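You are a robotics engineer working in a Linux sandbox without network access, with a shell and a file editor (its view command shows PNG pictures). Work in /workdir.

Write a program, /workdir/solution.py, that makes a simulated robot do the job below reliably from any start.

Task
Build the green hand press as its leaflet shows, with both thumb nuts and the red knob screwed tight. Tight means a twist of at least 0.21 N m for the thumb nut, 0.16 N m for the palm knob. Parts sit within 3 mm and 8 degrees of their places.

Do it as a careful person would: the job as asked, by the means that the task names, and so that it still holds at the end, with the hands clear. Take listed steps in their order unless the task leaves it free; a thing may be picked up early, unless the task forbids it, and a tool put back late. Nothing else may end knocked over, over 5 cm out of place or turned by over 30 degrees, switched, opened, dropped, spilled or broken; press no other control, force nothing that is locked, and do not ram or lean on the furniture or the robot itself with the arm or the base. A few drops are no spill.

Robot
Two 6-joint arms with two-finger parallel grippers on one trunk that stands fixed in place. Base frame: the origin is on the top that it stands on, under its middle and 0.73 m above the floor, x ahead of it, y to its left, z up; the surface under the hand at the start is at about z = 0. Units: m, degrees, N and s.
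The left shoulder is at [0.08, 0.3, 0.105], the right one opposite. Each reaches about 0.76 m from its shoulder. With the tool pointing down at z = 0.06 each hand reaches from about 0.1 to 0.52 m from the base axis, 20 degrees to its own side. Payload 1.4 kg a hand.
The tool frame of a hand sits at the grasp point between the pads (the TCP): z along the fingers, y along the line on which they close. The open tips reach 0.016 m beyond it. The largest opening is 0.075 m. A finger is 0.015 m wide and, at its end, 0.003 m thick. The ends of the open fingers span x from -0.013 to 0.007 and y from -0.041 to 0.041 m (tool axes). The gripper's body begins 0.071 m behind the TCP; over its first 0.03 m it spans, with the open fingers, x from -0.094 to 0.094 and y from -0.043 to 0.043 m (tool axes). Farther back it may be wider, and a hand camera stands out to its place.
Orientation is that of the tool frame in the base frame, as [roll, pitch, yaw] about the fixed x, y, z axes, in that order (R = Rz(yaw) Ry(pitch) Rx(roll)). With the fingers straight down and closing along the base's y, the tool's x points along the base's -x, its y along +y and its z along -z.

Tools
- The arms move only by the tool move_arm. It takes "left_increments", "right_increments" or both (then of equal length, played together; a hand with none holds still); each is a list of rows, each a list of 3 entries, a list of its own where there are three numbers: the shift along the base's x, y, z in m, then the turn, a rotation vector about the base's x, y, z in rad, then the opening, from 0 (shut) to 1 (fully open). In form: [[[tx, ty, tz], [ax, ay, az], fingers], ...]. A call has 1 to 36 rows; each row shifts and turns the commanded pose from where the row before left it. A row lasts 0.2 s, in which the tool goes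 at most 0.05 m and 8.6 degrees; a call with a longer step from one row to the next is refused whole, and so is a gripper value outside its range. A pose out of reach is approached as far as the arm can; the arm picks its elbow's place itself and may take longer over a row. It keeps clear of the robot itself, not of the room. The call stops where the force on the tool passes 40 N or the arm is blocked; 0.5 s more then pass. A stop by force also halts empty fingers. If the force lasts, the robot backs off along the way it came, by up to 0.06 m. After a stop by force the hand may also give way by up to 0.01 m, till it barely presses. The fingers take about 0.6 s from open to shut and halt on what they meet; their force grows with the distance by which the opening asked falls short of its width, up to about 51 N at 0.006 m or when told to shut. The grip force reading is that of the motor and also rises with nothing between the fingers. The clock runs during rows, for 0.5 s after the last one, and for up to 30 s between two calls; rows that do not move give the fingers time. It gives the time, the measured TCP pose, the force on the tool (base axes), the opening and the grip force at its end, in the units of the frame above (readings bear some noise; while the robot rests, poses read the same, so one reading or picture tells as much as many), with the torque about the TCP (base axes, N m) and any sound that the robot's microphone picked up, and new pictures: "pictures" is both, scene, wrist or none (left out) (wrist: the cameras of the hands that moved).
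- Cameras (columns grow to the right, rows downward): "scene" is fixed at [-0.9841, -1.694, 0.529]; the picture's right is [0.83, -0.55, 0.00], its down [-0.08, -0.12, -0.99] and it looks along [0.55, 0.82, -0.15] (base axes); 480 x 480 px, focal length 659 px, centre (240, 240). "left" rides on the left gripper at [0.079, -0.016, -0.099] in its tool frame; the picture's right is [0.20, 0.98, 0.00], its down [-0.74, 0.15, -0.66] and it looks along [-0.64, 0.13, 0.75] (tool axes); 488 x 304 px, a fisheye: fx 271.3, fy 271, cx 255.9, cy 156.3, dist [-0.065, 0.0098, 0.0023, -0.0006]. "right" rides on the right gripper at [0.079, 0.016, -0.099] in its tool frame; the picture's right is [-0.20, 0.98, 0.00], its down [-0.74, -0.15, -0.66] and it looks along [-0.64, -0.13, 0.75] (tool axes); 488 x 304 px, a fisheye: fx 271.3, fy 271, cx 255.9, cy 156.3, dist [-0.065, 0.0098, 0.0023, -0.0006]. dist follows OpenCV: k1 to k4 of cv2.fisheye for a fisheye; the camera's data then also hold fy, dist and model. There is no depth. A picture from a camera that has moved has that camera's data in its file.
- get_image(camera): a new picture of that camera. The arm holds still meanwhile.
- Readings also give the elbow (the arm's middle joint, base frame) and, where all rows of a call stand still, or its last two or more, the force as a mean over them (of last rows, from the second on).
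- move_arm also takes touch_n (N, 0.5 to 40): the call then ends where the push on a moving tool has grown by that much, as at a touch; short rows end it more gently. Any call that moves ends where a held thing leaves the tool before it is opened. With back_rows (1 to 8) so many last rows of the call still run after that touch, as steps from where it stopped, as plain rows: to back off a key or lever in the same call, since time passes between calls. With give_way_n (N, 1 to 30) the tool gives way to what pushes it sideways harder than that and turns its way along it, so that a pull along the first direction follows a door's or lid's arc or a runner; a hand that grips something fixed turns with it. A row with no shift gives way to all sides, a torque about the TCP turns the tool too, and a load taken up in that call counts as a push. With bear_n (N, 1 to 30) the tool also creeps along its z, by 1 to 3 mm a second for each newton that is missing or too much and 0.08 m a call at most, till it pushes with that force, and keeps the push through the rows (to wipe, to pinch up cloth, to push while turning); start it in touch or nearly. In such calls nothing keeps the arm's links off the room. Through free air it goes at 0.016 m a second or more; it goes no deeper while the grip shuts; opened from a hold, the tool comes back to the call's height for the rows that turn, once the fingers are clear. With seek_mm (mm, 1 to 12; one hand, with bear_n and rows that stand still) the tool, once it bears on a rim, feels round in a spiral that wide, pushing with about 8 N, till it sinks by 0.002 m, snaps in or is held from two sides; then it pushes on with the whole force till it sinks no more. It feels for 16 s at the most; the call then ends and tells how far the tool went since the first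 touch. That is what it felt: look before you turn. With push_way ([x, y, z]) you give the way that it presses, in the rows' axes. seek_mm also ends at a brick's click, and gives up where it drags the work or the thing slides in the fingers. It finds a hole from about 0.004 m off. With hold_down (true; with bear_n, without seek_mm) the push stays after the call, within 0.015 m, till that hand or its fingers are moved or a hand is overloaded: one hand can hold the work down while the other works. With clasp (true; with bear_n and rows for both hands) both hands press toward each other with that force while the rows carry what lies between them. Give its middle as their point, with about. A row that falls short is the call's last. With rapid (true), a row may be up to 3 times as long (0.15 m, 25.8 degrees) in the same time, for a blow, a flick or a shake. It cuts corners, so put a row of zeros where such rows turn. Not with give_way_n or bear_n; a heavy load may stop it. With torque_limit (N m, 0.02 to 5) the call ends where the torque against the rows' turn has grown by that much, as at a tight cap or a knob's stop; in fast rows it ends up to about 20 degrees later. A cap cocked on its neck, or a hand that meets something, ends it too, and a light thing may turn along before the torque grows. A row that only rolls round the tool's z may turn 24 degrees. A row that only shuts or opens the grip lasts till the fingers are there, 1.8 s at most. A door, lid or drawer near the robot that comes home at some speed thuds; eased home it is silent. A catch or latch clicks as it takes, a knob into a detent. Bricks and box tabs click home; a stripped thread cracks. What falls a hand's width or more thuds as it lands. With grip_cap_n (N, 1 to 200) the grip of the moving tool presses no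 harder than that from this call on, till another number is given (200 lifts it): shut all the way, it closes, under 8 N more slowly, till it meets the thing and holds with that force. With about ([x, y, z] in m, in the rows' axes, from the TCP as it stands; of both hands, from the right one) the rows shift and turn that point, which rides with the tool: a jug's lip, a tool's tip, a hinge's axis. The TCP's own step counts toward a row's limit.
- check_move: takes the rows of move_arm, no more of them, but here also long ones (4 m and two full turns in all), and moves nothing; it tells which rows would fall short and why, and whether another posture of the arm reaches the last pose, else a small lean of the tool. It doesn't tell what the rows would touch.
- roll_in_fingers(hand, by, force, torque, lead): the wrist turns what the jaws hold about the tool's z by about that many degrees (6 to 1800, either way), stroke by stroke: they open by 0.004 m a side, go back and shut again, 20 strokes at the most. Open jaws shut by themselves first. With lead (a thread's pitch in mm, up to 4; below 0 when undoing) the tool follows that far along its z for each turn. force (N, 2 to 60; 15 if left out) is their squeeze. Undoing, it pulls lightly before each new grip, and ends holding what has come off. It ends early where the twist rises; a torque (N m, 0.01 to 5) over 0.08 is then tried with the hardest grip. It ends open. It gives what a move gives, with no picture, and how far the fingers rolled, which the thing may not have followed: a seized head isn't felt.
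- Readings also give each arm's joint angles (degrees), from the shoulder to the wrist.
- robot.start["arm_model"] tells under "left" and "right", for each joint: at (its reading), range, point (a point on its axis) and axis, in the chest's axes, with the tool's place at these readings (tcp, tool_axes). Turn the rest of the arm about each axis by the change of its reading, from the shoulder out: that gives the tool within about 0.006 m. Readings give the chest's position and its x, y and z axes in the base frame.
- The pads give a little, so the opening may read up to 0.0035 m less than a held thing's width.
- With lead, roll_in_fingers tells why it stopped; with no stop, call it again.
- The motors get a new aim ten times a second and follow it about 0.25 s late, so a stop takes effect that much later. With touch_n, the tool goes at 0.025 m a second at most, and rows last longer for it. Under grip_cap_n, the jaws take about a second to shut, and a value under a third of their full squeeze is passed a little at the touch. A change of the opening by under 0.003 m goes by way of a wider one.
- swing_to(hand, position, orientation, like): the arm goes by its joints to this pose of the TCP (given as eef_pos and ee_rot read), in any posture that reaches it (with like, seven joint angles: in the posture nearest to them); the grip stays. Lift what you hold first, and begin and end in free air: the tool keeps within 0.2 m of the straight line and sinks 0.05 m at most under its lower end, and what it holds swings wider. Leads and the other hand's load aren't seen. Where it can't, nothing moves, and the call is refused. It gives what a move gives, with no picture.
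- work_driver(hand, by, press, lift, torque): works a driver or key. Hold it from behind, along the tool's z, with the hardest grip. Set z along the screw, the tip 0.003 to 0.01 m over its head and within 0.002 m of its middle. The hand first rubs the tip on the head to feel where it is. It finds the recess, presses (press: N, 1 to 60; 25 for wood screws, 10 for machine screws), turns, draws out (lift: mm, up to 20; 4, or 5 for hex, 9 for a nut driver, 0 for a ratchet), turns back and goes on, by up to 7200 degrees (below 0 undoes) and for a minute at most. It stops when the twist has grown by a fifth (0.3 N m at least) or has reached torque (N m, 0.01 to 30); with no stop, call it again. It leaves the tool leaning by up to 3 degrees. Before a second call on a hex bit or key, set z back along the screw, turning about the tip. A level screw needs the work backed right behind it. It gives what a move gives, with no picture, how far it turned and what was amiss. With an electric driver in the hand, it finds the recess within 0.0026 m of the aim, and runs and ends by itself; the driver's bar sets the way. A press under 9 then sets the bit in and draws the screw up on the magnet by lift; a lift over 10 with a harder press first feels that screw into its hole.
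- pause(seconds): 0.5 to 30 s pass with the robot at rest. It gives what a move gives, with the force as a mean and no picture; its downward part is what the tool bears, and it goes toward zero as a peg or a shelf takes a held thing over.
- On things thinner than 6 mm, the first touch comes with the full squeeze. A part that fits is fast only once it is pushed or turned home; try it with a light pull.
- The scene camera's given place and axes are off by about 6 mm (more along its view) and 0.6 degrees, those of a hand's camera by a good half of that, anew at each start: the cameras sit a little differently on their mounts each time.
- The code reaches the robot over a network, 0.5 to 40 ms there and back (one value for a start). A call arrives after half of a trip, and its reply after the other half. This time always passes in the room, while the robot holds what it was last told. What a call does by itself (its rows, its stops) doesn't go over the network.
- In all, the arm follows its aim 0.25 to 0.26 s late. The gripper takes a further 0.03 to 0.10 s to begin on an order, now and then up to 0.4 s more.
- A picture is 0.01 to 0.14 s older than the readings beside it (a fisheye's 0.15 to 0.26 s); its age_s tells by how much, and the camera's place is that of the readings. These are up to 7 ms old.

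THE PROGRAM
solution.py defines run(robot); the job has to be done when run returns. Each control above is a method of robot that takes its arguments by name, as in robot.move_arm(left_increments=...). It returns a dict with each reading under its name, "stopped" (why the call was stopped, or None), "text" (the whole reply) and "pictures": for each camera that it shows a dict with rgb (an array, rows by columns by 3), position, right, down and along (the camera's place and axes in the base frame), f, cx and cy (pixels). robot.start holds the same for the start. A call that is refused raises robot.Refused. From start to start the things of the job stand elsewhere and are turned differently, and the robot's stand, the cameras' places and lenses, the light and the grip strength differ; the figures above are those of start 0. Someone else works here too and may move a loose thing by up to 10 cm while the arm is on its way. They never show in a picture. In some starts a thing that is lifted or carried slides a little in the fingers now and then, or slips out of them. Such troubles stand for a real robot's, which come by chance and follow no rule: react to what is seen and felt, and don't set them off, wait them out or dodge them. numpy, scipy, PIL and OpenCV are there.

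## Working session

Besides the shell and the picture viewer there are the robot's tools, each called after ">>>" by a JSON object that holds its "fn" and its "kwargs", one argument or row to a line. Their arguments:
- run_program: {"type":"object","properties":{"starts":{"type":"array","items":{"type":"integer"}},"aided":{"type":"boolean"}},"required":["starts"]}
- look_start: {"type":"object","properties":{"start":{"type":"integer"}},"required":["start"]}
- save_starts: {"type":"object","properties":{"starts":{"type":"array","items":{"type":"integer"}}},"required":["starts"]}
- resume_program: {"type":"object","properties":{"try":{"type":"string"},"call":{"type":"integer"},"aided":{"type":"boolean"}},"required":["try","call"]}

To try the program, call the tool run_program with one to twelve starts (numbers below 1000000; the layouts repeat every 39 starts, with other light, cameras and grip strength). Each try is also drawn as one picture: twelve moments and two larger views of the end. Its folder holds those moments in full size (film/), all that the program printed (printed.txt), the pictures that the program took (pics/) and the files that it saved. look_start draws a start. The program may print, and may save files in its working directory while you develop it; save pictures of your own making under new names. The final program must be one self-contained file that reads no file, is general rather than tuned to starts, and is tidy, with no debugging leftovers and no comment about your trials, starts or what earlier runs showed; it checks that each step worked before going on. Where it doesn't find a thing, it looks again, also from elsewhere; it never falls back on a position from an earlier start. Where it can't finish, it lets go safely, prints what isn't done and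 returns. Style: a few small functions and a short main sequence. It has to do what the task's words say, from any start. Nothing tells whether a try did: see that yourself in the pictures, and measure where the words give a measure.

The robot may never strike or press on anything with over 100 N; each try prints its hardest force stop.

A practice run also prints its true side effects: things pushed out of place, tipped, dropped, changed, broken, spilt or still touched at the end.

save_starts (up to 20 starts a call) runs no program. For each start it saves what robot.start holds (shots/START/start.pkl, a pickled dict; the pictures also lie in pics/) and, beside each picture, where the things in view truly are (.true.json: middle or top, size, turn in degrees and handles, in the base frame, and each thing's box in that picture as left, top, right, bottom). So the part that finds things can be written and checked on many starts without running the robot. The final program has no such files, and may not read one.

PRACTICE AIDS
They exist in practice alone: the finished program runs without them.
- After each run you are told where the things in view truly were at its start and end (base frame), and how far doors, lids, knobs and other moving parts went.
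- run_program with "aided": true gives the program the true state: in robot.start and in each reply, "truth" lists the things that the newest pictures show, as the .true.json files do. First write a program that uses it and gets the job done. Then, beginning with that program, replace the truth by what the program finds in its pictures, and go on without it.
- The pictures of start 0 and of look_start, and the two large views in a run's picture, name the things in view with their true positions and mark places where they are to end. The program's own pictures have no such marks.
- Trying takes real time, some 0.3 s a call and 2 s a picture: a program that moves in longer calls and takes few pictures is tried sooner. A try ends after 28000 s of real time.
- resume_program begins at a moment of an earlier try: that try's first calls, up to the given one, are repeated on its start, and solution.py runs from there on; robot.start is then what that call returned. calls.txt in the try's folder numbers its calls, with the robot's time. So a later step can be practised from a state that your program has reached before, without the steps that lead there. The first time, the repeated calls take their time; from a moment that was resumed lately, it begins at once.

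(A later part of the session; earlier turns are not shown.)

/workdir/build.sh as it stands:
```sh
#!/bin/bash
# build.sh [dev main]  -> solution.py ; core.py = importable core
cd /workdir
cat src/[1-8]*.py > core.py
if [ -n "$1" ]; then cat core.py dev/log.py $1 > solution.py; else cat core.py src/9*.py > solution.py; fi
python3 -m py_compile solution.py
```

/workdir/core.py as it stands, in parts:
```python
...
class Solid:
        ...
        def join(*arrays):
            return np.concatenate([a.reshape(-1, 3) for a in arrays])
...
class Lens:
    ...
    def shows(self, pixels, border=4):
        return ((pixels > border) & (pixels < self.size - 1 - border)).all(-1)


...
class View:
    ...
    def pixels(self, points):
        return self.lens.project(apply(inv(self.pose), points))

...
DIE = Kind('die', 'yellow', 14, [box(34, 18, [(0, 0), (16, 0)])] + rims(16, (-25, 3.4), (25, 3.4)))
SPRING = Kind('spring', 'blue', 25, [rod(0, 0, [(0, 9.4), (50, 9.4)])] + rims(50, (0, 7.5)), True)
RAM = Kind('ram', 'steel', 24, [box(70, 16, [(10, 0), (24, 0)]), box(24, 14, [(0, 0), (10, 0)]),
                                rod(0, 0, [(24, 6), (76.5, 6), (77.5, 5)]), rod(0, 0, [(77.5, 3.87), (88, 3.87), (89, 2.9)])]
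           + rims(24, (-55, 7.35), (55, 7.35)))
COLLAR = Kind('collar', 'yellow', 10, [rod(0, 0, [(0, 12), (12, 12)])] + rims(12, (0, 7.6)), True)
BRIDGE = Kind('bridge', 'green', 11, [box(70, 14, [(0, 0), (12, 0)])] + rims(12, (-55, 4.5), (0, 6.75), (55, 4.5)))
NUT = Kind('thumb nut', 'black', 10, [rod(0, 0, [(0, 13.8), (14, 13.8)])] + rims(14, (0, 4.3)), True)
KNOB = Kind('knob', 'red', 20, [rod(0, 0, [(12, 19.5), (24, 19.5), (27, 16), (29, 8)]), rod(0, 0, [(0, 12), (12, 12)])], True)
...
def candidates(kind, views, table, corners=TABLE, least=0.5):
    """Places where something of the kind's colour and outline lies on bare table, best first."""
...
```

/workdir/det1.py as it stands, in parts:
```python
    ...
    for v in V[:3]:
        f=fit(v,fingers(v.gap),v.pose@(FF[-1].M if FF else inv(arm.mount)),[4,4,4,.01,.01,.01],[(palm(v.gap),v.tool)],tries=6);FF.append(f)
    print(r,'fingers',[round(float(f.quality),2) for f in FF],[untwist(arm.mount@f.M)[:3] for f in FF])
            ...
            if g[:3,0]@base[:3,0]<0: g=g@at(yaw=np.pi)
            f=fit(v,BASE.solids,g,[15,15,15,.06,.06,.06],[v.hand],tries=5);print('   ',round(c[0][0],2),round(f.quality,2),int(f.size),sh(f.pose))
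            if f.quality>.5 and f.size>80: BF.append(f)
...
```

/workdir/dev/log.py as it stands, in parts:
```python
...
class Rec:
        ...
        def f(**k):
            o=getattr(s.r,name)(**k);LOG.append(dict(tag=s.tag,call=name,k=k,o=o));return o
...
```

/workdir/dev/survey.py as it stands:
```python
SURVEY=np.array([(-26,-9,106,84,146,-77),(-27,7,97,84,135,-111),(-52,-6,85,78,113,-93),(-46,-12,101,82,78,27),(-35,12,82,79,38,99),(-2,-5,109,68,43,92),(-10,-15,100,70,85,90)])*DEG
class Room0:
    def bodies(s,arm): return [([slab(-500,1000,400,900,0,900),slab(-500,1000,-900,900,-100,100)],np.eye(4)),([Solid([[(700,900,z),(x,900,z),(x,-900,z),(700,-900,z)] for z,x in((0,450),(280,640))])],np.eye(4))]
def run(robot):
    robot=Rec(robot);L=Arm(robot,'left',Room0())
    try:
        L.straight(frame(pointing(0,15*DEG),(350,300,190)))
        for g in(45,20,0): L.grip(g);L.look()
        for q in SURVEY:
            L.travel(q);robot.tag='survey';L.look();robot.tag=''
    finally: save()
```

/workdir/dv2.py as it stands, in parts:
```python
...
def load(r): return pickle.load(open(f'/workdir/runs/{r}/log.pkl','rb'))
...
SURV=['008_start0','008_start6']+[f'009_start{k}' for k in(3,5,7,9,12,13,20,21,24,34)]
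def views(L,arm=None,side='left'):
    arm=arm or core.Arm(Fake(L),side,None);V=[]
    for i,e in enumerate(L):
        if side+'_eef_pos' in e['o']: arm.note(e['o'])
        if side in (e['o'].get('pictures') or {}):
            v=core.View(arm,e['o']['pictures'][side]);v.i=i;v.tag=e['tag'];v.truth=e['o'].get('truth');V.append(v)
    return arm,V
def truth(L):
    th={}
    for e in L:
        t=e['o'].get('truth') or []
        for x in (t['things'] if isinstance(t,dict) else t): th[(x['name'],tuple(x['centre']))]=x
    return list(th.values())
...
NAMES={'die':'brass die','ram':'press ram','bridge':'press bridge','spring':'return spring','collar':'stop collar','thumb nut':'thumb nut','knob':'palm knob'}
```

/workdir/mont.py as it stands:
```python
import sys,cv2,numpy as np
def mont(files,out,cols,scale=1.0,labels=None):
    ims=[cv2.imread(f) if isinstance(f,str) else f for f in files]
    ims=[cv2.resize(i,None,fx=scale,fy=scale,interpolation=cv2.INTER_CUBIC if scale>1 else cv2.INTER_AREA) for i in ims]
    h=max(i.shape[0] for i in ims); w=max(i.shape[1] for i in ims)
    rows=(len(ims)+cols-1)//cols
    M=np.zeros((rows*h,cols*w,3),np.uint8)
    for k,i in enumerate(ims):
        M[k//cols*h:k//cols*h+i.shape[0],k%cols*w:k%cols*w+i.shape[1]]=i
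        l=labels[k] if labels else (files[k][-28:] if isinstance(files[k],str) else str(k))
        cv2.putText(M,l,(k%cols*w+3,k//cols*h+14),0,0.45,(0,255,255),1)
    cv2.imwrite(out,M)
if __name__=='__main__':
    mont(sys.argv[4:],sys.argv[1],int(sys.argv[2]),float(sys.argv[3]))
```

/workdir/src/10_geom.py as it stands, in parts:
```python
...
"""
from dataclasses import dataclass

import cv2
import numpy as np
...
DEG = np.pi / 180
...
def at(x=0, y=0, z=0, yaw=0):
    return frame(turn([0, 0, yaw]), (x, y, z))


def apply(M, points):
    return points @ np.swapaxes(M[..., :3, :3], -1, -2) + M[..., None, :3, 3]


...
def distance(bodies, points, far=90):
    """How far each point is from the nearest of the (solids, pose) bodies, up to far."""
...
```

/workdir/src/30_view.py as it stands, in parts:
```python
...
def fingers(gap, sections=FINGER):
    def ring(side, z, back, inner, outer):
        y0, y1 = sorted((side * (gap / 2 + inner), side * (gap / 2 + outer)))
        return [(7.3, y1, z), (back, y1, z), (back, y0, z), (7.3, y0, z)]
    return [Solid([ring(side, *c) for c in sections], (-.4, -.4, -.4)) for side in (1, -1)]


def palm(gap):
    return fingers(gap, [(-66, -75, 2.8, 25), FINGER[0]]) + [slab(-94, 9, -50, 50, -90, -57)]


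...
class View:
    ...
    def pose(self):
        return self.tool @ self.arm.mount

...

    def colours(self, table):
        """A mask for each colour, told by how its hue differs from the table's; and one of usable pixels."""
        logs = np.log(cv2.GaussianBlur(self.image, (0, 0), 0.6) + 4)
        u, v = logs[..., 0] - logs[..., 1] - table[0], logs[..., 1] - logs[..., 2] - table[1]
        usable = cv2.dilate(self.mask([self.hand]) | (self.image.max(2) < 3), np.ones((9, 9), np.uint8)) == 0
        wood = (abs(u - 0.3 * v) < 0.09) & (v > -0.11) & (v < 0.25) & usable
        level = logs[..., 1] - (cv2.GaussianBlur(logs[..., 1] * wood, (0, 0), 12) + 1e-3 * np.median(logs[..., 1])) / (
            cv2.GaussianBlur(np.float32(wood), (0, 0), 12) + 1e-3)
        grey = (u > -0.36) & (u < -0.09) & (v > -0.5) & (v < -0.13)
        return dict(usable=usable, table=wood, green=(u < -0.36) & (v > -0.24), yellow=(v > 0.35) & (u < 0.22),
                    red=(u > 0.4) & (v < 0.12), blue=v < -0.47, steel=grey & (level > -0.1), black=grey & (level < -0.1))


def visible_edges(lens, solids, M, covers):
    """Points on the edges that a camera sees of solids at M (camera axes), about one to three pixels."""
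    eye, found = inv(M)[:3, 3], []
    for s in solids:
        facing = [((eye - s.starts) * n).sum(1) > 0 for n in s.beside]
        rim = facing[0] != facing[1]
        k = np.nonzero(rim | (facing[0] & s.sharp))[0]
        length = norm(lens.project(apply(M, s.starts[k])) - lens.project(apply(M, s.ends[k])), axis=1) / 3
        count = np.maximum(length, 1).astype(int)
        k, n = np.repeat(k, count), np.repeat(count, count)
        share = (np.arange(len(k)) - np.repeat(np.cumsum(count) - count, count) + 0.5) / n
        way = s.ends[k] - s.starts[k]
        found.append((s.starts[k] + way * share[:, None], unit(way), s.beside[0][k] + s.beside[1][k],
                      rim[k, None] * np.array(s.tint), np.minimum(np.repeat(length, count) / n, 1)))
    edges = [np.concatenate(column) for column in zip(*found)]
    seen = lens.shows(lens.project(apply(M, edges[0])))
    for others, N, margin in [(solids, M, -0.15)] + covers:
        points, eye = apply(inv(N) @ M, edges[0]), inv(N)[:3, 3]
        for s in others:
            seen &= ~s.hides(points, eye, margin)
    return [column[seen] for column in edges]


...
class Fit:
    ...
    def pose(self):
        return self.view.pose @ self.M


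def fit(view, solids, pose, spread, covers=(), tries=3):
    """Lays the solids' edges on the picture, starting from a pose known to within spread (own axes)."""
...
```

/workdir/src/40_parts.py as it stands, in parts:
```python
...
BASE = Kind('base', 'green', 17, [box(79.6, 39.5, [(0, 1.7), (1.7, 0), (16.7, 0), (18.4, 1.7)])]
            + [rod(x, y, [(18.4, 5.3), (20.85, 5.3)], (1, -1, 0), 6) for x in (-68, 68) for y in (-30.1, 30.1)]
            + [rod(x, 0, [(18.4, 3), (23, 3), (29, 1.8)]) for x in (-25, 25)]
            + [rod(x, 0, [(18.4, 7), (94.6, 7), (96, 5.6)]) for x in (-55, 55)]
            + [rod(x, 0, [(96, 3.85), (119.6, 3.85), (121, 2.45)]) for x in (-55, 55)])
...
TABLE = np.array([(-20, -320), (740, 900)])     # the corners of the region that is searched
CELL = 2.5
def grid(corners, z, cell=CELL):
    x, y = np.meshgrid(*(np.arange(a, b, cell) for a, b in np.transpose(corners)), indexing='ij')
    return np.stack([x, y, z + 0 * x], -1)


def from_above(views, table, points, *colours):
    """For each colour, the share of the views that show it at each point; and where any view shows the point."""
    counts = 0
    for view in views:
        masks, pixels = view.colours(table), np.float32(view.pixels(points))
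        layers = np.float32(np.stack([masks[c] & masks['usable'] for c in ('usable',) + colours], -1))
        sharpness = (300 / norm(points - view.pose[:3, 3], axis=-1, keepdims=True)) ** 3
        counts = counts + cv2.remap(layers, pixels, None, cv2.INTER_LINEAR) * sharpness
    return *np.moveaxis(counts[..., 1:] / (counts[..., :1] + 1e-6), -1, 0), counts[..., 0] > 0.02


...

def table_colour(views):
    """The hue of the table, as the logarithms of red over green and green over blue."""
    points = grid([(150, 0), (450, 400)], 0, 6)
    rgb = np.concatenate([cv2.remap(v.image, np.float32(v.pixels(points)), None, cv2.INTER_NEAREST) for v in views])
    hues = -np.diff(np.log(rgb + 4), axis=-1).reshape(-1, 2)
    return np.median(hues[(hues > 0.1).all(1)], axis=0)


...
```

View /workdir/tmp/a.png

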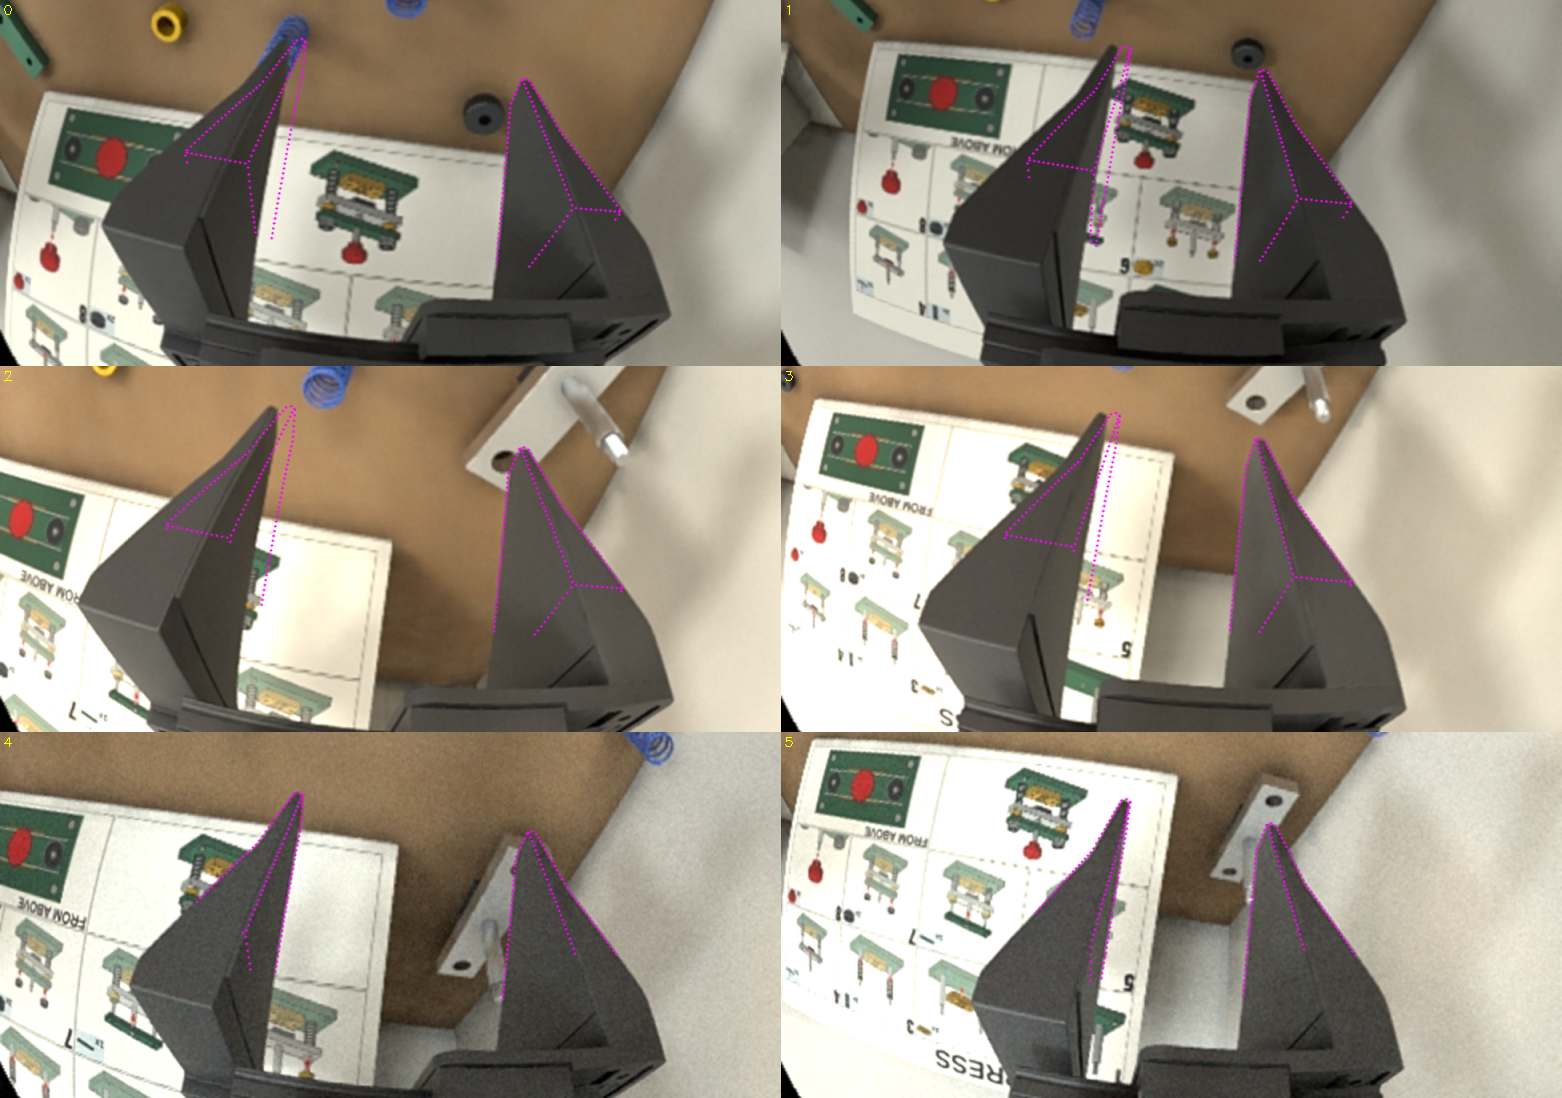

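```bash
cd /workdir; export OMP_NUM_THREADS=1; python3 - <<'E'
import re
s=open('src/30_view.py').read()
s+='''

def fit_fingers(view):
    def attempt(pose, tries=0):
        return fit(view, fingers(view.gap), pose, [4, 4, 4, .01, .01, .01], [(palm(view.gap), pose)], tries)
    starts = [view.tool @ at(*shift) for shift in product((-3.5, 3.5), repeat=3)]
    return attempt(max(map(attempt, starts), key=lambda f: f.quality).pose, tries=4)
'''
open('src/30_view.py','w').write(s)
s=open('src/10_geom.py').read()
s=s.replace("from dataclasses import dataclass\n","from dataclasses import dataclass\nfrom itertools import product\n")
open('src/10_geom.py','w').write(s)
s=open('det1.py').read()
s=s.replace("f=fit(v,fingers(v.gap),v.pose@(FF[-1].M if FF else inv(arm.mount)),[4,4,4,.01,.01,.01],[(palm(v.gap),v.tool)],tries=6)","f=fit_fingers(v)")
s=s.replace("V[:3]","V[:2]").replace("print('   ',","0 and print('   ',")
open('det1.py','w').write(s)
E
./build.sh dev/survey.py; time python3 det1.py
```

```text
008_start0 fingers [0.78, 0.85] [array([-3.58, -1.5 ,  2.31]), array([-4.13, -1.58,  3.32])]
 base [0.58, 0.27, 0.19] [335. 210.   0.   0.   0.  90.]
 cal [ 0.07  1.19 -1.53 -2.33 -0.68 -0.98] [363.8  185.62   0.     0.     0.    89.83] 4.721522092819214
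[[-0.28 -1.32  1.22  0.08  0.5   0.17]
 [-0.19  2.06  0.81  0.47  0.56 -0.2 ]
 [ 0.29  0.4  -0.43  0.34 -0.16 -0.31]]
008_start6 fingers [0.63, 0.75] [array([-4.09, -1.17,  2.5 ]), array([-4.55, -0.96,  3.19])]
 base [0.64, 0.32, 0.22] [355. 490.   0.   0.   0.  90.]
 cal [-0.02 -0.53  0.44  2.33 -1.38  2.41] [335.11 485.79   0.     0.     0.    90.53] 4.651890516281128
[[-0.28  0.29  0.36  0.11 -0.02 -0.01]
 [ 0.32 -0.21 -0.36 -0.15 -0.   -0.01]]
009_start3 fingers [0.81, 0.79] [array([ 3.65, -1.34, -6.51]), array([ 2.98, -1.38, -5.38])]
 base [0.57, 0.29, 0.17] [347.5 187.5   0.    0.    0.   85. ]
 cal [ 0.08  0.66 -0.49 -1.28 -0.54  6.25] [358.91 182.52   0.     0.     0.    90.7 ] 5.1059558391571045
[[ 0.31 -0.74  1.55 -0.05  0.66  0.09]
 [-0.5   4.57  1.78  0.24  0.48 -0.36]
 [ 0.08 -0.15 -0.04  0.42 -0.21 -0.18]]
009_start5 fingers [0.69, 0.81] [array([-3.39,  2.19, -0.02]), array([-3.86,  2.01,  0.77])]
 base [0.59, 0.28, 0.13] [350. 130.   0.   0.   0.  90.]
 cal [ 0.03  0.51 -0.16 -0.33  0.49  3.74] [351.17 134.18   0.     0.     0.    89.86] 4.718182325363159
[[ 0.09 -0.08  0.66 -0.15 -0.2   0.11]
 [ 0.13 -0.    0.39 -0.11  0.84 -0.03]
 [-0.09  0.03 -0.88  0.08  0.23 -0.15]]
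009_start7 fingers [0.68, 0.77] [array([ 3.59, -3.15, -0.64]), array([ 3.21, -2.95,  0.25])]
 base [0.65, 0.33, 0.13] [352.5 180.    0.    0.    0.   95. ]
 cal [-0.01  0.67 -0.58  1.32 -0.53 -3.43] [345.27 187.8    0.     0.     0.    90.15] 4.437859296798706
[[-0.28 -1.58  1.49  0.1   0.49  0.17]
 [-0.16  3.03  0.73  0.55  0.59 -0.27]
 [ 0.41  0.17 -0.19  0.25 -0.46 -0.2 ]]
009_start9 fingers [0.57, 0.7] [array([-1.04,  0.78,  2.62]), array([-1.49,  0.73,  3.63])]
 base [0.64, 0.35, 0.15] [295.  127.5   0.    0.    0.   90. ]
 cal [-0.04  0.06 -0.08 -0.44  2.95  0.  ] [304.6  142.93   0.     0.     0.    90.9 ] 4.462280511856079
[[ 0.5  -2.33  1.84  0.27  0.59  0.11]
 [-0.95  3.4   0.45  0.38  0.38 -0.22]
 [ 0.15  0.27 -0.4   0.   -1.29 -0.02]
 [-0.09 -0.15  1.02 -0.03 -0.37 -0.11]]
009_start12 fingers [0.61, 0.74] [array([-0.79, -2.14, -2.93]), array([-1.14, -2.37, -2.27])]
 base [0.57, 0.44, 0.16] [310. 120.   0.   0.   0.  85.]
 cal [-0.06 -0.05  0.82  4.    2.17 -1.02] [281.39 141.25   0.     0.     0.    90.27] 4.934900999069214
[[ 0.32 -5.47  2.51 -0.5  -0.9  -0.02]
 [-0.38 -0.76 -1.35  1.15  0.54  0.76]
 [ 0.3   0.67  0.33  0.09  0.11 -0.17]
 [-0.07 -0.12  0.9   0.01  0.02 -0.22]]
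009_start13 fingers [0.82, 0.79] [array([ 6.22, -4.83, -5.86]), array([ 5.83, -5.19, -5.24])]
 base [0.7, 0.34, 0.15] [360. 130.   0.   0.   0.  90.]
 cal [-0.01  0.21  0.23  3.02 -0.14  0.22] [335.42 136.62   0.     0.     0.    90.16] 5.122787237167358
[[ 0.45 -1.31  2.02  0.23  0.41  0.19]
 [-1.14  0.25 -1.31 -0.49  0.3  -0.19]
 [ 0.9   0.61  1.17  0.23  0.19 -0.09]
 [-0.32  0.33  1.13  0.2  -0.13 -0.33]]
009_start20 fingers [0.59, 0.75] [array([-0.57, -0.46, -5.05]), array([-1.  , -0.41, -4.13])]
 base [0.63, 0.34, 0.14] [297.5 130.    0.    0.    0.   90. ]
 cal [-0.01  0.2  -0.4  -0.39  2.03  0.33] [304.54 142.31   0.     0.     0.    90.39] 5.572041034698486
[[ 0.55 -1.18  0.28  0.14  0.04 -0.  ]
 [-1.05  2.13  0.73  0.26  0.39 -0.21]
 [-0.09  0.51 -1.31  0.29 -0.2   0.02]
 [-0.19 -0.15  1.08 -2.38 -1.76 -0.36]]
009_start21 fingers [0.77, 0.82] [array([ 1.18, -2.99, -0.34]), array([ 0.66, -2.99,  0.7 ])]
 base [0.67, 0.37, 0.16] [347.5 185.    0.    0.    0.   90. ]
 cal [ 0.03  0.59 -0.81 -0.65  0.44  1.17] [355.53 187.     0.     0.     0.    90.15] 5.146136522293091
[[ 0.06 -0.85  1.22  0.08  0.24  0.03]
 [-0.3   2.53  0.71  0.31  0.21  0.1 ]
 [ 0.23  0.01 -0.36  0.19 -0.16 -0.18]]
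009_start24 fingers [0.71, 0.8] [array([-0.69,  5.9 ,  2.32]), array([-0.87,  6.09,  2.71])]
 base [0.62, 0.29, 0.12] [347.5 297.5   0.    0.    0.   90. ]
 cal [ 0.05  0.49 -0.85 -1.08 -0.32  1.28] [357.94 286.39   0.     0.     0.    90.06] 5.028132677078247
[[ 0.33 -0.59  1.5  -0.28  0.13  0.29]
 [-0.81  3.14  1.09  0.06  0.14 -0.32]
 [-0.25 -0.27  1.13  0.18 -0.43 -0.14]]
009_start34 fingers [0.7, 0.71] [array([-4.19, -0.99,  1.78]), array([-4.6 , -0.93,  2.64])]
 base [0.61, 0.33, 0.18] [352.5 392.5   0.    0.    0.   90. ]
 cal [ 0.02 -0.47  1.34  0.45 -0.26  3.62] [342.67 386.94   0.     0.     0.    89.53] 5.207751989364624
[[ 0.9  -0.44 -0.4  -0.41 -0.24 -0.21]
 [-0.66 -0.12  1.8   0.29 -0.1   0.06]
 [-1.5   1.52  0.26  0.36  0.26  0.61]]
real	0m59.655s
user	0m58.615s
sys	0m0.396s
```

```bash
cd /workdir; export OMP_NUM_THREADS=1; sed -i 's/^FINGER = .*#/FINGER = [(-42, -55, 2.4, 18.8), (-11.5, -29.5, 0.6, 7.2), (16, -5.4, -0.3, 2.3)]   #/' src/30_view.py; ./build.sh dev/survey.py; python3 det1.py | grep fingers
cat > det2.py <<'E'
from dv2 import *
from core import *
import time,sys
C=pickle.load(open('tmp/cals.pkl','rb'))
KINDS=[DIE,SPRING,RAM,COLLAR,BRIDGE,NUT,KNOB]
def setup(r):
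    L=load(r);arm,V=views(L);arm.offsets,arm.mount,base,table=C[r];return arm,V,truth(L),base,table
if __name__=='__main__':
  for r in SURV:
    t0=time.time();arm,V,tr,base,table=setup(r);S=V[4:];print(r)
    for k in KINDS:
        T=np.array([t['centre'][:2] for t in tr if t['name']==NAMES[k.name]])*1000
        c=candidates(k,S,table,least=.2);out=[]
        for s,p in c[:5]:
            d=norm(T-p[:2,3],axis=1).min();out.append(f'{s:.2f}'+('*' if d<35 else f'({p[0,3]:.0f},{p[1,3]:.0f})'))
        print('  ',k.name,len(T),' '.join(out))
    print(time.time()-t0)
E
python3 det2.py
```

```text
008_start0 fingers [0.79, 0.86] [array([-2.76, -1.66,  0.95]), array([-2.73, -1.84,  1.1 ])]
008_start6 fingers [0.63, 0.76] [array([-3.27, -1.33,  1.18]), array([-3.18, -1.24,  1.06])]
009_start3 fingers [0.8, 0.78] [array([ 4.39, -1.49, -7.74]), array([ 4.19, -1.64, -7.41])]
009_start5 fingers [0.69, 0.82] [array([-2.62,  1.99, -1.21]), array([-2.47,  1.67, -1.47])]
009_start7 fingers [0.69, 0.77] [array([ 4.33, -3.36, -1.97]), array([ 4.44, -3.17, -1.86])]
009_start9 fingers [0.57, 0.72] [array([-0.23,  0.74,  1.41]), array([-0.12,  0.44,  1.19])]
009_start12 fingers [0.61, 0.75] [array([ 0.02, -2.27, -4.18]), array([ 0.23, -2.67, -4.4 ])]
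009_start13 fingers [0.82, 0.8] [array([ 6.95, -4.94, -7.11]), array([ 7.  , -5.38, -7.25])]
009_start20 fingers [0.58, 0.72] [array([ 0.14, -0.57, -6.04]), array([ 0.4 , -0.79, -6.4 ])]
009_start21 fingers [0.78, 0.79] [array([ 1.91, -3.13, -1.6 ]), array([ 1.88, -3.24, -1.41])]
009_start24 fingers [0.71, 0.78] [array([0.09, 5.66, 1.02]), array([0.45, 5.69, 0.53])]
009_start34 fingers [0.7, 0.71] [array([-3.38, -1.15,  0.47]), array([-3.1 , -1.14,  0.68])]
008_start0
   die 1 0.88* 0.31(375,428) 0.23(180,58)
   spring 2 0.69* 0.64* 0.27* 0.23(412,5) 0.20*
   ram 1 0.88* 0.47(702,-252) 0.45(585,-12) 0.38(650,-210) 0.37(442,500)
   collar 2 0.94* 0.91* 0.48(145,458) 0.37(195,440) 0.28(170,450)
   bridge 1 0.93* 0.46(338,200) 0.46(390,178) 0.32(320,40) 0.31(255,192)
   thumb nut 2 0.97* 0.85* 0.49(-8,348) 0.48(98,-210) 0.43(100,388)
   knob 1 0.86* 0.26(588,80)
6.111532211303711
008_start6
   die 1 0.82* 0.35(228,582) 0.23(268,538) 0.22(348,700)
   spring 2 0.32(238,-308) 0.32(485,-190) 0.29(295,-275) 0.27(475,-232) 0.27(498,-212)
   ram 1 0.63* 0.52(725,130) 0.47(182,768) 0.46(550,622) 0.45(628,68)
   collar 2 0.86* 0.83* 0.49(65,580) 0.47(105,602) 0.38(118,578)
   bridge 1 0.86* 0.35(310,500) 0.32(292,158) 0.32(360,500) 0.24(385,702)
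   thumb nut 2 0.68* 0.57* 0.43(65,-232) 0.41(22,-230) 0.39(78,202)
   knob 1 0.68* 0.21(330,695)
5.945408344268799
009_start3
   die 1 0.91* 0.24(282,155) 0.23(165,185)
   spring 2 0.74* 0.67*
   ram 1 0.91* 0.53(658,-208) 0.47(695,-115) 0.46(712,-260) 0.43(562,-38)
   collar 2 0.92* 0.79* 0.47(398,420) 0.43(445,428) 0.26(408,398)
   bridge 1 0.84* 0.47(385,172) 0.43(335,195) 0.28(448,-70) 0.25(498,88)
   thumb nut 2 0.95* 0.92* 0.47(-2,285) 0.45(95,-220) 0.44(55,-220)
   knob 1 0.81* 0.22(732,-65)
5.935852289199829
009_start5
   die 1 0.88* 0.30(438,12)
   spring 2 0.63* 0.59* 0.21(-2,-318)
   ram 1 0.76* 0.49(640,-258) 0.47(688,-188) 0.40(505,260) 0.40(558,302)
   collar 2 0.93* 0.62* 0.49(292,-72) 0.49(250,-95)
   bridge 1 0.88* 0.52(378,122) 0.44(328,122) 0.32(270,190) 0.23(105,170)
   thumb nut 2 0.90* 0.75* 0.42(92,208) 0.40(90,378) 0.36(92,325)
   knob 1 0.84*
6.175734996795654
009_start7
   die 1 0.96* 0.32(235,360) 0.30(440,145)
   spring 2 0.68* 0.60*
   ram 1 0.89* 0.48(698,-258) 0.47(642,-210) 0.41(570,-22) 0.40(432,505)
   collar 2 0.89* 0.87* 0.47(238,68) 0.45(215,110) 0.24(218,82)
   bridge 1 0.75* 0.47(372,202) 0.45(320,200) 0.27(372,-102) 0.23(352,120)
   thumb nut 2 0.91* 0.83* 0.47(78,-210) 0.46(82,212) 0.41(82,382)
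   knob 1 0.96* 0.30(560,78)
6.011119842529297
009_start9
   die 1 0.25* 0.23(195,128)
   spring 2 0.70* 0.66* 0.61* 0.31(-2,-272)
   ram 1 0.91* 0.52(718,-252) 0.45(610,-258) 0.43(665,-282) 0.41(525,-58)
   collar 2 0.79* 0.75* 0.41(145,132) 0.28(-5,-288)
   bridge 1 0.93* 0.53(330,130) 0.41(278,152) 0.35(400,65) 0.30(360,-95)
   thumb nut 2 0.92* 0.92* 0.51(-10,362) 0.43(90,380) 0.43(92,215)
   knob 1 0.82* 0.23(-12,-285)
4.863198757171631
009_start12
   die 1 0.92* 0.30(280,-25) 0.25(208,218)
   spring 2 0.61* 0.58*
   ram 1 0.87* 0.50(590,-260) 0.40(512,-68) 0.39(505,348) 0.37(460,160)
   collar 2 0.89* 0.88* 0.41(140,-55) 0.39(120,-12) 0.21(138,-30)
   bridge 1 0.81* 0.49(308,128) 0.47(255,150) 0.26(408,-102) 0.26(242,-115)
   thumb nut 2 0.98* 0.96* 0.44(72,215) 0.43(65,-212) 0.38(70,382)
   knob 1 0.87*
5.077759504318237
009_start13
   die 1 0.98* 0.29(302,248) 0.27(412,112)
   spring 2 0.75* 0.41*
   ram 1 0.79* 0.51(628,-252) 0.44(525,265) 0.44(658,-175) 0.41(728,-248)
   collar 2 0.96* 0.91* 0.51(230,238) 0.48(200,200) 0.29(222,212)
   bridge 1 0.96* 0.51(362,125) 0.47(310,148) 0.34(168,-118) 0.33(195,48)
   thumb nut 2 0.96* 0.94* 0.51(75,210) 0.47(32,210) 0.46(70,-212)
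   knob 1 0.94* 0.23(562,-8) 0.21(708,-148)
5.0537025928497314
009_start20
   die 1 0.90* 0.24(210,95) 0.21(375,160)
   spring 2 0.73* 0.68* 0.33(-5,-285)
   ram 1 0.91* 0.47(658,-280) 0.44(708,-252) 0.41(522,-58) 0.39(498,148)
   collar 2 0.91* 0.88* 0.46(148,240) 0.44(162,195) 0.25(-10,-300)
   bridge 1 0.78* 0.51(330,130) 0.47(278,152) 0.26(365,-198)
   thumb nut 2 0.93* 0.87* 0.42(90,388) 0.42(90,-205) 0.38(52,-208)
   knob 1 0.88*
4.604938507080078
009_start21
   die 1 0.96* 0.25(140,42) 0.22(588,400)
   spring 2 0.74* 0.70* 0.30(-5,-302)
   ram 1 0.86* 0.44(548,-60) 0.41(705,-260) 0.39(648,-208) 0.39(212,505)
   collar 2 0.90* 0.66* 0.55(260,255) 0.52(215,228) 0.31(242,232)
   bridge 1 0.89* 0.47(380,200) 0.45(330,200) 0.30(172,-82) 0.28(335,-48)
   thumb nut 2 0.99* 0.95* 0.47(90,-212) 0.43(92,380) 0.41(45,-18)
   knob 1 0.93* 0.21(712,-95) 0.21(558,28)
4.466997385025024
009_start24
   die 1 0.89* 0.33(190,538) 0.23(290,200)
   spring 2 0.60* 0.26* 0.25(565,-248) 0.21(-2,-318)
   ram 1 0.92* 0.47(595,65) 0.42(520,602) 0.40(545,430) 0.38(438,602)
   collar 2 0.89* 0.89* 0.49(488,295) 0.44(440,305) 0.20(458,288)
   bridge 1 0.85* 0.45(385,275) 0.38(332,278) 0.29(508,42) 0.26(380,150)
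   thumb nut 2 0.99* 0.94* 0.43(90,-210) 0.39(95,390) 0.39(50,-212)
   knob 1 0.92* 0.26(578,168)
5.017884969711304
009_start34
   die 1 0.88* 0.25(58,505)
   spring 2 0.54* 0.54* 0.34* 0.33* 0.29(480,-278)
   ram 1 0.97* 0.59(720,95) 0.52(560,688) 0.48(475,-68) 0.48(588,190)
   collar 2 0.76* 0.74* 0.43(252,330) 0.40(210,308) 0.22(238,300)
   bridge 1 0.94* 0.43(318,400) 0.37(368,400) 0.32(290,212) 0.31(352,318)
   thumb nut 2 0.93* 0.77* 0.41(80,-208) 0.38(42,-208) 0.38(85,212)
   knob 1 0.73*
5.366910934448242
```

```bash
cd /workdir; export OMP_NUM_THREADS=1; cat > a.py <<'E'
from det2 import *
ims=[];lab=[]
for r,k in [('008_start6',SPRING),('009_start9',DIE),('009_start24',SPRING),('009_start13',SPRING),('009_start34',SPRING),('009_start9',SPRING)]:
    arm,V,tr,base,table=setup(r)
    for t in tr:
        if t['name']==NAMES[k.name]:
            p=np.array(t['centre'])*1000;print(r,p)
            for j,v in enumerate(V[4:]):
                uv=v.pixels(p[None])[0]
                im=cv2.getRectSubPix(cv2.copyMakeBorder(v.rgb,200,200,200,200,0)[:,:,::-1],(64,64),tuple(np.clip(uv,-150,600)+200)) if v.lens.shows(uv,-10) else np.zeros((64,64,3),np.uint8)
                ims.append(im);lab.append(f'{r[-2:]} {j}')
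mont(ims,'tmp/a.png',14,1.7,lab)
E
python3 a.py | cut -c1-400
```

```text
008_start6 [473. 761.  25.]
008_start6 [340. 592.  25.]
009_start9 [116. 122.   8.]
009_start24 [290. 249.  25.]
009_start24 [104. 427.  25.]
009_start13 [411. 264.  25.]
009_start13 [371. 307.  25.]
009_start34 [238. 611.  25.]
009_start34 [243. 563.  25.]
009_start9 [392. 365.  25.]
009_start9 [239. 106.  25.]
```

View /workdir/tmp/a.png

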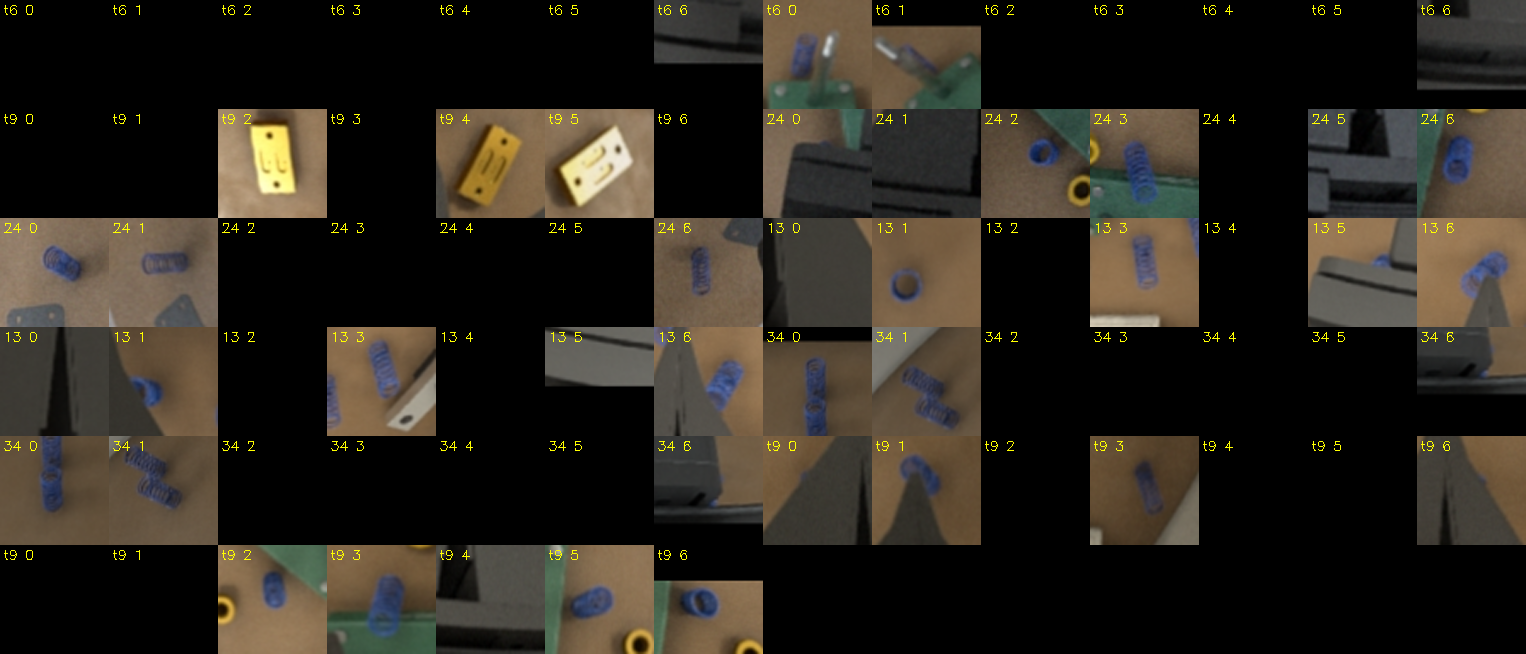

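```bash
cd /workdir; export OMP_NUM_THREADS=1
python3 - <<'E'
s=open('src/30_view.py').read()
a=s.index("        grey = (u > -0.36)");b=s.index("def visible_edges")
s=s[:a]+'''        grey, glare = (u > -0.36) & (u < -0.09) & (v > -0.5) & (v < -0.13), self.image[..., 1] > 235
        coils = cv2.morphologyEx(np.uint8(v < -0.4), cv2.MORPH_CLOSE, np.ones((5, 5), np.uint8)) > 0
        return dict(usable=usable, table=wood & ~coils & ~glare, green=(u < -0.36) & (v > -0.24), blue=coils,
                    yellow=(v > 0.35) & (u < 0.22) | glare, red=(u > 0.4) & (v < 0.12),
                    steel=grey & (level > -0.1) | glare, black=grey & (level < -0.1))


'''+s[b:]
s=s.replace("    def colours(self, table):","    @cached_property\n    def colours(self):").replace('logs[..., 1] - table[0], logs[..., 1] - logs[..., 2] - table[1]','logs[..., 1] - hue[0], logs[..., 1] - logs[..., 2] - hue[1]')
s=s.replace("        logs = np.log(cv2.GaussianBlur(self.image, (0, 0), 0.6) + 4)","        logs, hue = np.log(cv2.GaussianBlur(self.image, (0, 0), 0.6) + 4), self.arm.table_hue")
open('src/30_view.py','w').write(s)
s=open('src/10_geom.py').read()
s=s.replace("from itertools","from functools import cached_property\nfrom itertools")
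open('src/10_geom.py','w').write(s)
s=open('src/40_parts.py').read()
a=s.index("def from_above");b=s.index("def table_colour")
s=s[:a]+'''def from_above(views, points, *colours):
    """For each colour, the share of the views that show it at each point; and how well the point is seen."""
    counts = 0
    for view in views:
        masks, pixels = view.colours, np.float32(view.pixels(points))
        layers = np.float32(np.stack([masks[c] & masks['usable'] for c in ('usable',) + colours], -1))
        sharpness = (300 / norm(points - view.pose[:3, 3], axis=-1, keepdims=True)) ** 3
        counts = counts + cv2.remap(layers, pixels, None, cv2.INTER_LINEAR) * sharpness
    return *np.moveaxis(counts[..., 1:] / (counts[..., :1] + 1e-6), -1, 0), counts[..., 0]


def stencils(kind, pose, eye):
    """The cells that the part's body covers as seen from the eye, and a band round them."""
    def cells(solid):
        rays = apply(pose, solid.corners) - eye
        return (eye + rays * (kind.level - eye[2]) / rays[:, 2:])[:, 1::-1] / CELL

    def draw(solid, value):
        cv2.fillConvexPoly(body, cv2.convexHull(np.int32((cells(solid) + size) * 16)), value, shift=4)
    size = int(abs(cells(kind.solids[0])).max()) + 6
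    body = np.zeros((2 * size + 1, 2 * size + 1), np.uint8)
    draw(kind.solids[0], 1)
    away = cv2.distanceTransform(1 - body, cv2.DIST_L2, 5) * CELL
    core, band = cv2.distanceTransform(body, cv2.DIST_L2, 5) > 1, (away > 3) & (away < 11)
    for solid in kind.solids:
        if solid.rim and kind is not SPRING:
            draw(solid, 0)
    core = core & (body > 0)
    return np.float32(core / core.sum()), np.float32(band / band.sum())


def candidates(kind, views, corners=TABLE, least=0.5):
    """Places where something of the kind's colour and outline lies on bare table: (score, pose), best first."""
    points = grid(corners, kind.level)
    own, bare, seen = from_above(views, points, kind.colour, 'table')
    evidence = np.float32([2 * own - 1, bare - own]) * (seen > 0.02)
    eye = views[0].pose[:3, 3] - [*np.mean(corners, 0), 0] if len(views) == 1 else np.array([0, 0, 1e6])

    def score(yaw):
        inside, outside = (cv2.filter2D(e, -1, stencil, borderType=cv2.BORDER_CONSTANT).clip(0)
                           for e, stencil in zip(evidence, stencils(kind, at(yaw=yaw), eye)))
        return np.sqrt(inside * outside)
    yaws = [0] if kind.round else np.arange(0, 180, 5) * DEG
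    scores = np.array([score(yaw) for yaw in yaws])
    best, found = scores.max(0), []
    while best.max() > least:
        i, j = np.unravel_index(best.argmax(), best.shape)
        found.append((best[i, j], at(*points[i, j, :2], 0, yaws[scores[:, i, j].argmax()])))
        best[distance([(kind.solids[:1], found[-1][1])], points) < 15] = 0
    return found


'''+s[b:]
s=s.replace("def table_colour","def table_hue")
open('src/40_parts.py','w').write(s)
s=open('det2.py').read()
s=s.replace("=C[r];","=C[r];arm.table_hue=table;").replace("candidates(k,S,table,least=.2)","candidates(k,S,least=.25)").replace("print('  ',k.name,len(T),' '.join(out))","print(' |',k.name,' '.join(out),end='')").replace("KINDS=[","KINDS=[BASE,").replace("*1000\n","*1000 if k is not BASE else base[None,:2,3]\n").replace(";print(r)",";print(r,end='')").replace("print(time.time()-t0)","print()")
open('det2.py','w').write(s)
E
./build.sh dev/survey.py; time python3 det2.py
```

```text
008_start0 | base 0.81* | die 0.87* | spring 0.71(388,355) 0.60* 0.55* | ram 0.87* 0.40(575,-8) 0.29(575,388) 0.29(700,-215) 0.26(732,-105) | collar 0.93* 0.91* | bridge 0.93* 0.31(390,215) 0.30(335,225) 0.29(335,122) | thumb nut 0.97* 0.84* 0.33(-8,350) 0.31(102,392) 0.31(100,-205) | knob 0.85*
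008_start6 | base 0.69* | die 0.80* | spring  | ram 0.62* 0.36(502,572) 0.34(470,18) 0.33(725,120) 0.32(332,-52) | collar 0.85* 0.81* 0.27(120,580) 0.27(62,582) | bridge 0.86* | thumb nut 0.65* 0.49* 0.29(68,-228) 0.27(80,380) | knob 0.68*
009_start3 | base 0.80* | die 0.91* | spring 0.64* 0.57* | ram 0.90* 0.40(550,325) 0.38(560,-38) 0.36(658,-208) 0.26(588,372) | collar 0.91* 0.79* 0.26(442,435) | bridge 0.83* 0.32(385,152) 0.25(355,240) 0.25(328,215) | thumb nut 0.95* 0.92* 0.40(-2,285) 0.30(98,385) 0.29(98,-215) | knob 0.79*
009_start5 | base 0.79* | die 0.87* | spring 0.66* 0.57* | ram 0.74* 0.41(640,-258) 0.37(505,262) 0.36(555,-100) 0.27(692,-305) | collar 0.93* 0.62* 0.28(252,-100) 0.27(295,-75) | bridge 0.88* 0.34(378,122) 0.28(272,190) 0.26(322,95) | thumb nut 0.90* 0.72* 0.31(95,208) 0.27(90,388) 0.26(98,325) | knob 0.83*
009_start7 | base 0.79* | die 0.96* | spring 0.75* 0.71* | ram 0.88* 0.35(530,350) 0.33(545,-10) 0.28(642,-202) 0.25(732,-180) | collar 0.89* 0.87* 0.27(228,120) 0.27(225,58) | bridge 0.73* 0.34(372,208) 0.28(315,222) | thumb nut 0.91* 0.82* 0.29(85,392) 0.28(80,-205) 0.26(32,25) | knob 0.96*
009_start9 | base 0.77* | die  | spring 0.71* 0.66* 0.58* | ram 0.90* 0.41(665,-278) 0.39(520,-55) 0.32(498,315) 0.30(715,-252) | collar 0.78* 0.74* 0.36(145,132) | bridge 0.93* 0.34(330,108) 0.29(330,192) | thumb nut 0.91* 0.91* 0.28(90,395) | knob 0.81*
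009_start12 | base 0.79* | die 0.92* | spring 0.55* 0.50* 0.47* | ram 0.87* 0.34(485,-68) 0.32(458,302) 0.30(595,-258) 0.29(645,-310) | collar 0.88* 0.88* | bridge 0.81* 0.32(310,125) 0.31(252,172) | thumb nut 0.98* 0.96* | knob 0.87*
009_start13 | base 0.80* | die 0.98* | spring 0.72* 0.42* | ram 0.77* 0.43(525,265) 0.35(418,-265) 0.35(532,-85) 0.30(630,-250) | collar 0.96* 0.91* 0.29(232,238) 0.29(215,190) | bridge 0.96* 0.34(362,125) 0.26(310,185) | thumb nut 0.96* 0.94* 0.32(78,208) 0.29(75,388) 0.27(28,208) | knob 0.94*
009_start20 | base 0.78* | die 0.90* | spring 0.68* 0.58* | ram 0.91* 0.44(658,-275) 0.38(520,-58) 0.34(498,312) 0.29(500,-275) | collar 0.91* 0.88* 0.25(148,248) | bridge 0.75* 0.30(332,110) 0.28(278,102) 0.27(330,195) 0.26(278,190) | thumb nut 0.93* 0.87* 0.29(92,395) 0.26(95,-200) | knob 0.88*
009_start21 | base 0.81* | die 0.95* | spring 0.64* 0.61* | ram 0.85* 0.40(542,-58) 0.35(528,305) | collar 0.90* 0.65* 0.36(262,255) 0.30(228,215) | bridge 0.89* 0.32(382,205) 0.27(328,225) | thumb nut 0.99* 0.95* 0.31(92,392) 0.30(92,-208) 0.26(50,-12) | knob 0.93*
009_start24 | base 0.73* | die 0.89* | spring 0.52* 0.46* 0.26* | ram 0.92* 0.36(572,70) 0.36(545,438) 0.27(538,122) 0.26(308,-270) | collar 0.89* 0.88* 0.26(490,295) 0.25(442,312) | bridge 0.85* 0.33(388,275) 0.25(332,340) | thumb nut 0.99* 0.94* 0.30(98,392) 0.28(98,210) 0.27(95,-208) | knob 0.92*
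009_start34 | base 0.76* | die 0.87* | spring 0.64* 0.49* 0.28* | ram 0.97* 0.48(475,-68) 0.45(512,688) 0.44(720,95) 0.39(560,188) | collar 0.76* 0.70* 0.29(252,332) | bridge 0.94* 0.33(368,430) 0.27(335,450) | thumb nut 0.93* 0.77* 0.29(88,210) | knob 0.71*
real	0m55.985s
user	0m56.626s
sys	0m0.724s
```

```bash
cd /workdir; export OMP_NUM_THREADS=1; cat >> dv2.py <<'E'
PAL=dict(table=(40,70,110),green=(0,200,0),blue=(255,0,0),yellow=(0,255,255),red=(0,0,255),steel=(200,200,200),black=(120,0,120))
def classes(v):
    im=np.zeros_like(v.rgb)
    for k,c in PAL.items(): im[v.colours[k]&v.colours['usable']]=c
    return im
E
cat > a.py <<'E'
from det2 import *
ims=[]
for r,js in [('009_start9',(2,4,5)),('008_start6',(0,1,6))]:
    arm,V,tr,base,table=setup(r);print(table)
    ims+=[V[4+j].rgb[:,:,::-1] for j in js]+[classes(V[4+j]) for j in js]
mont(ims,'tmp/a.png',3,1)
E
python3 a.py | cut -c1-400
```

```text
[0.23 0.36]
[0.19 0.28]
```

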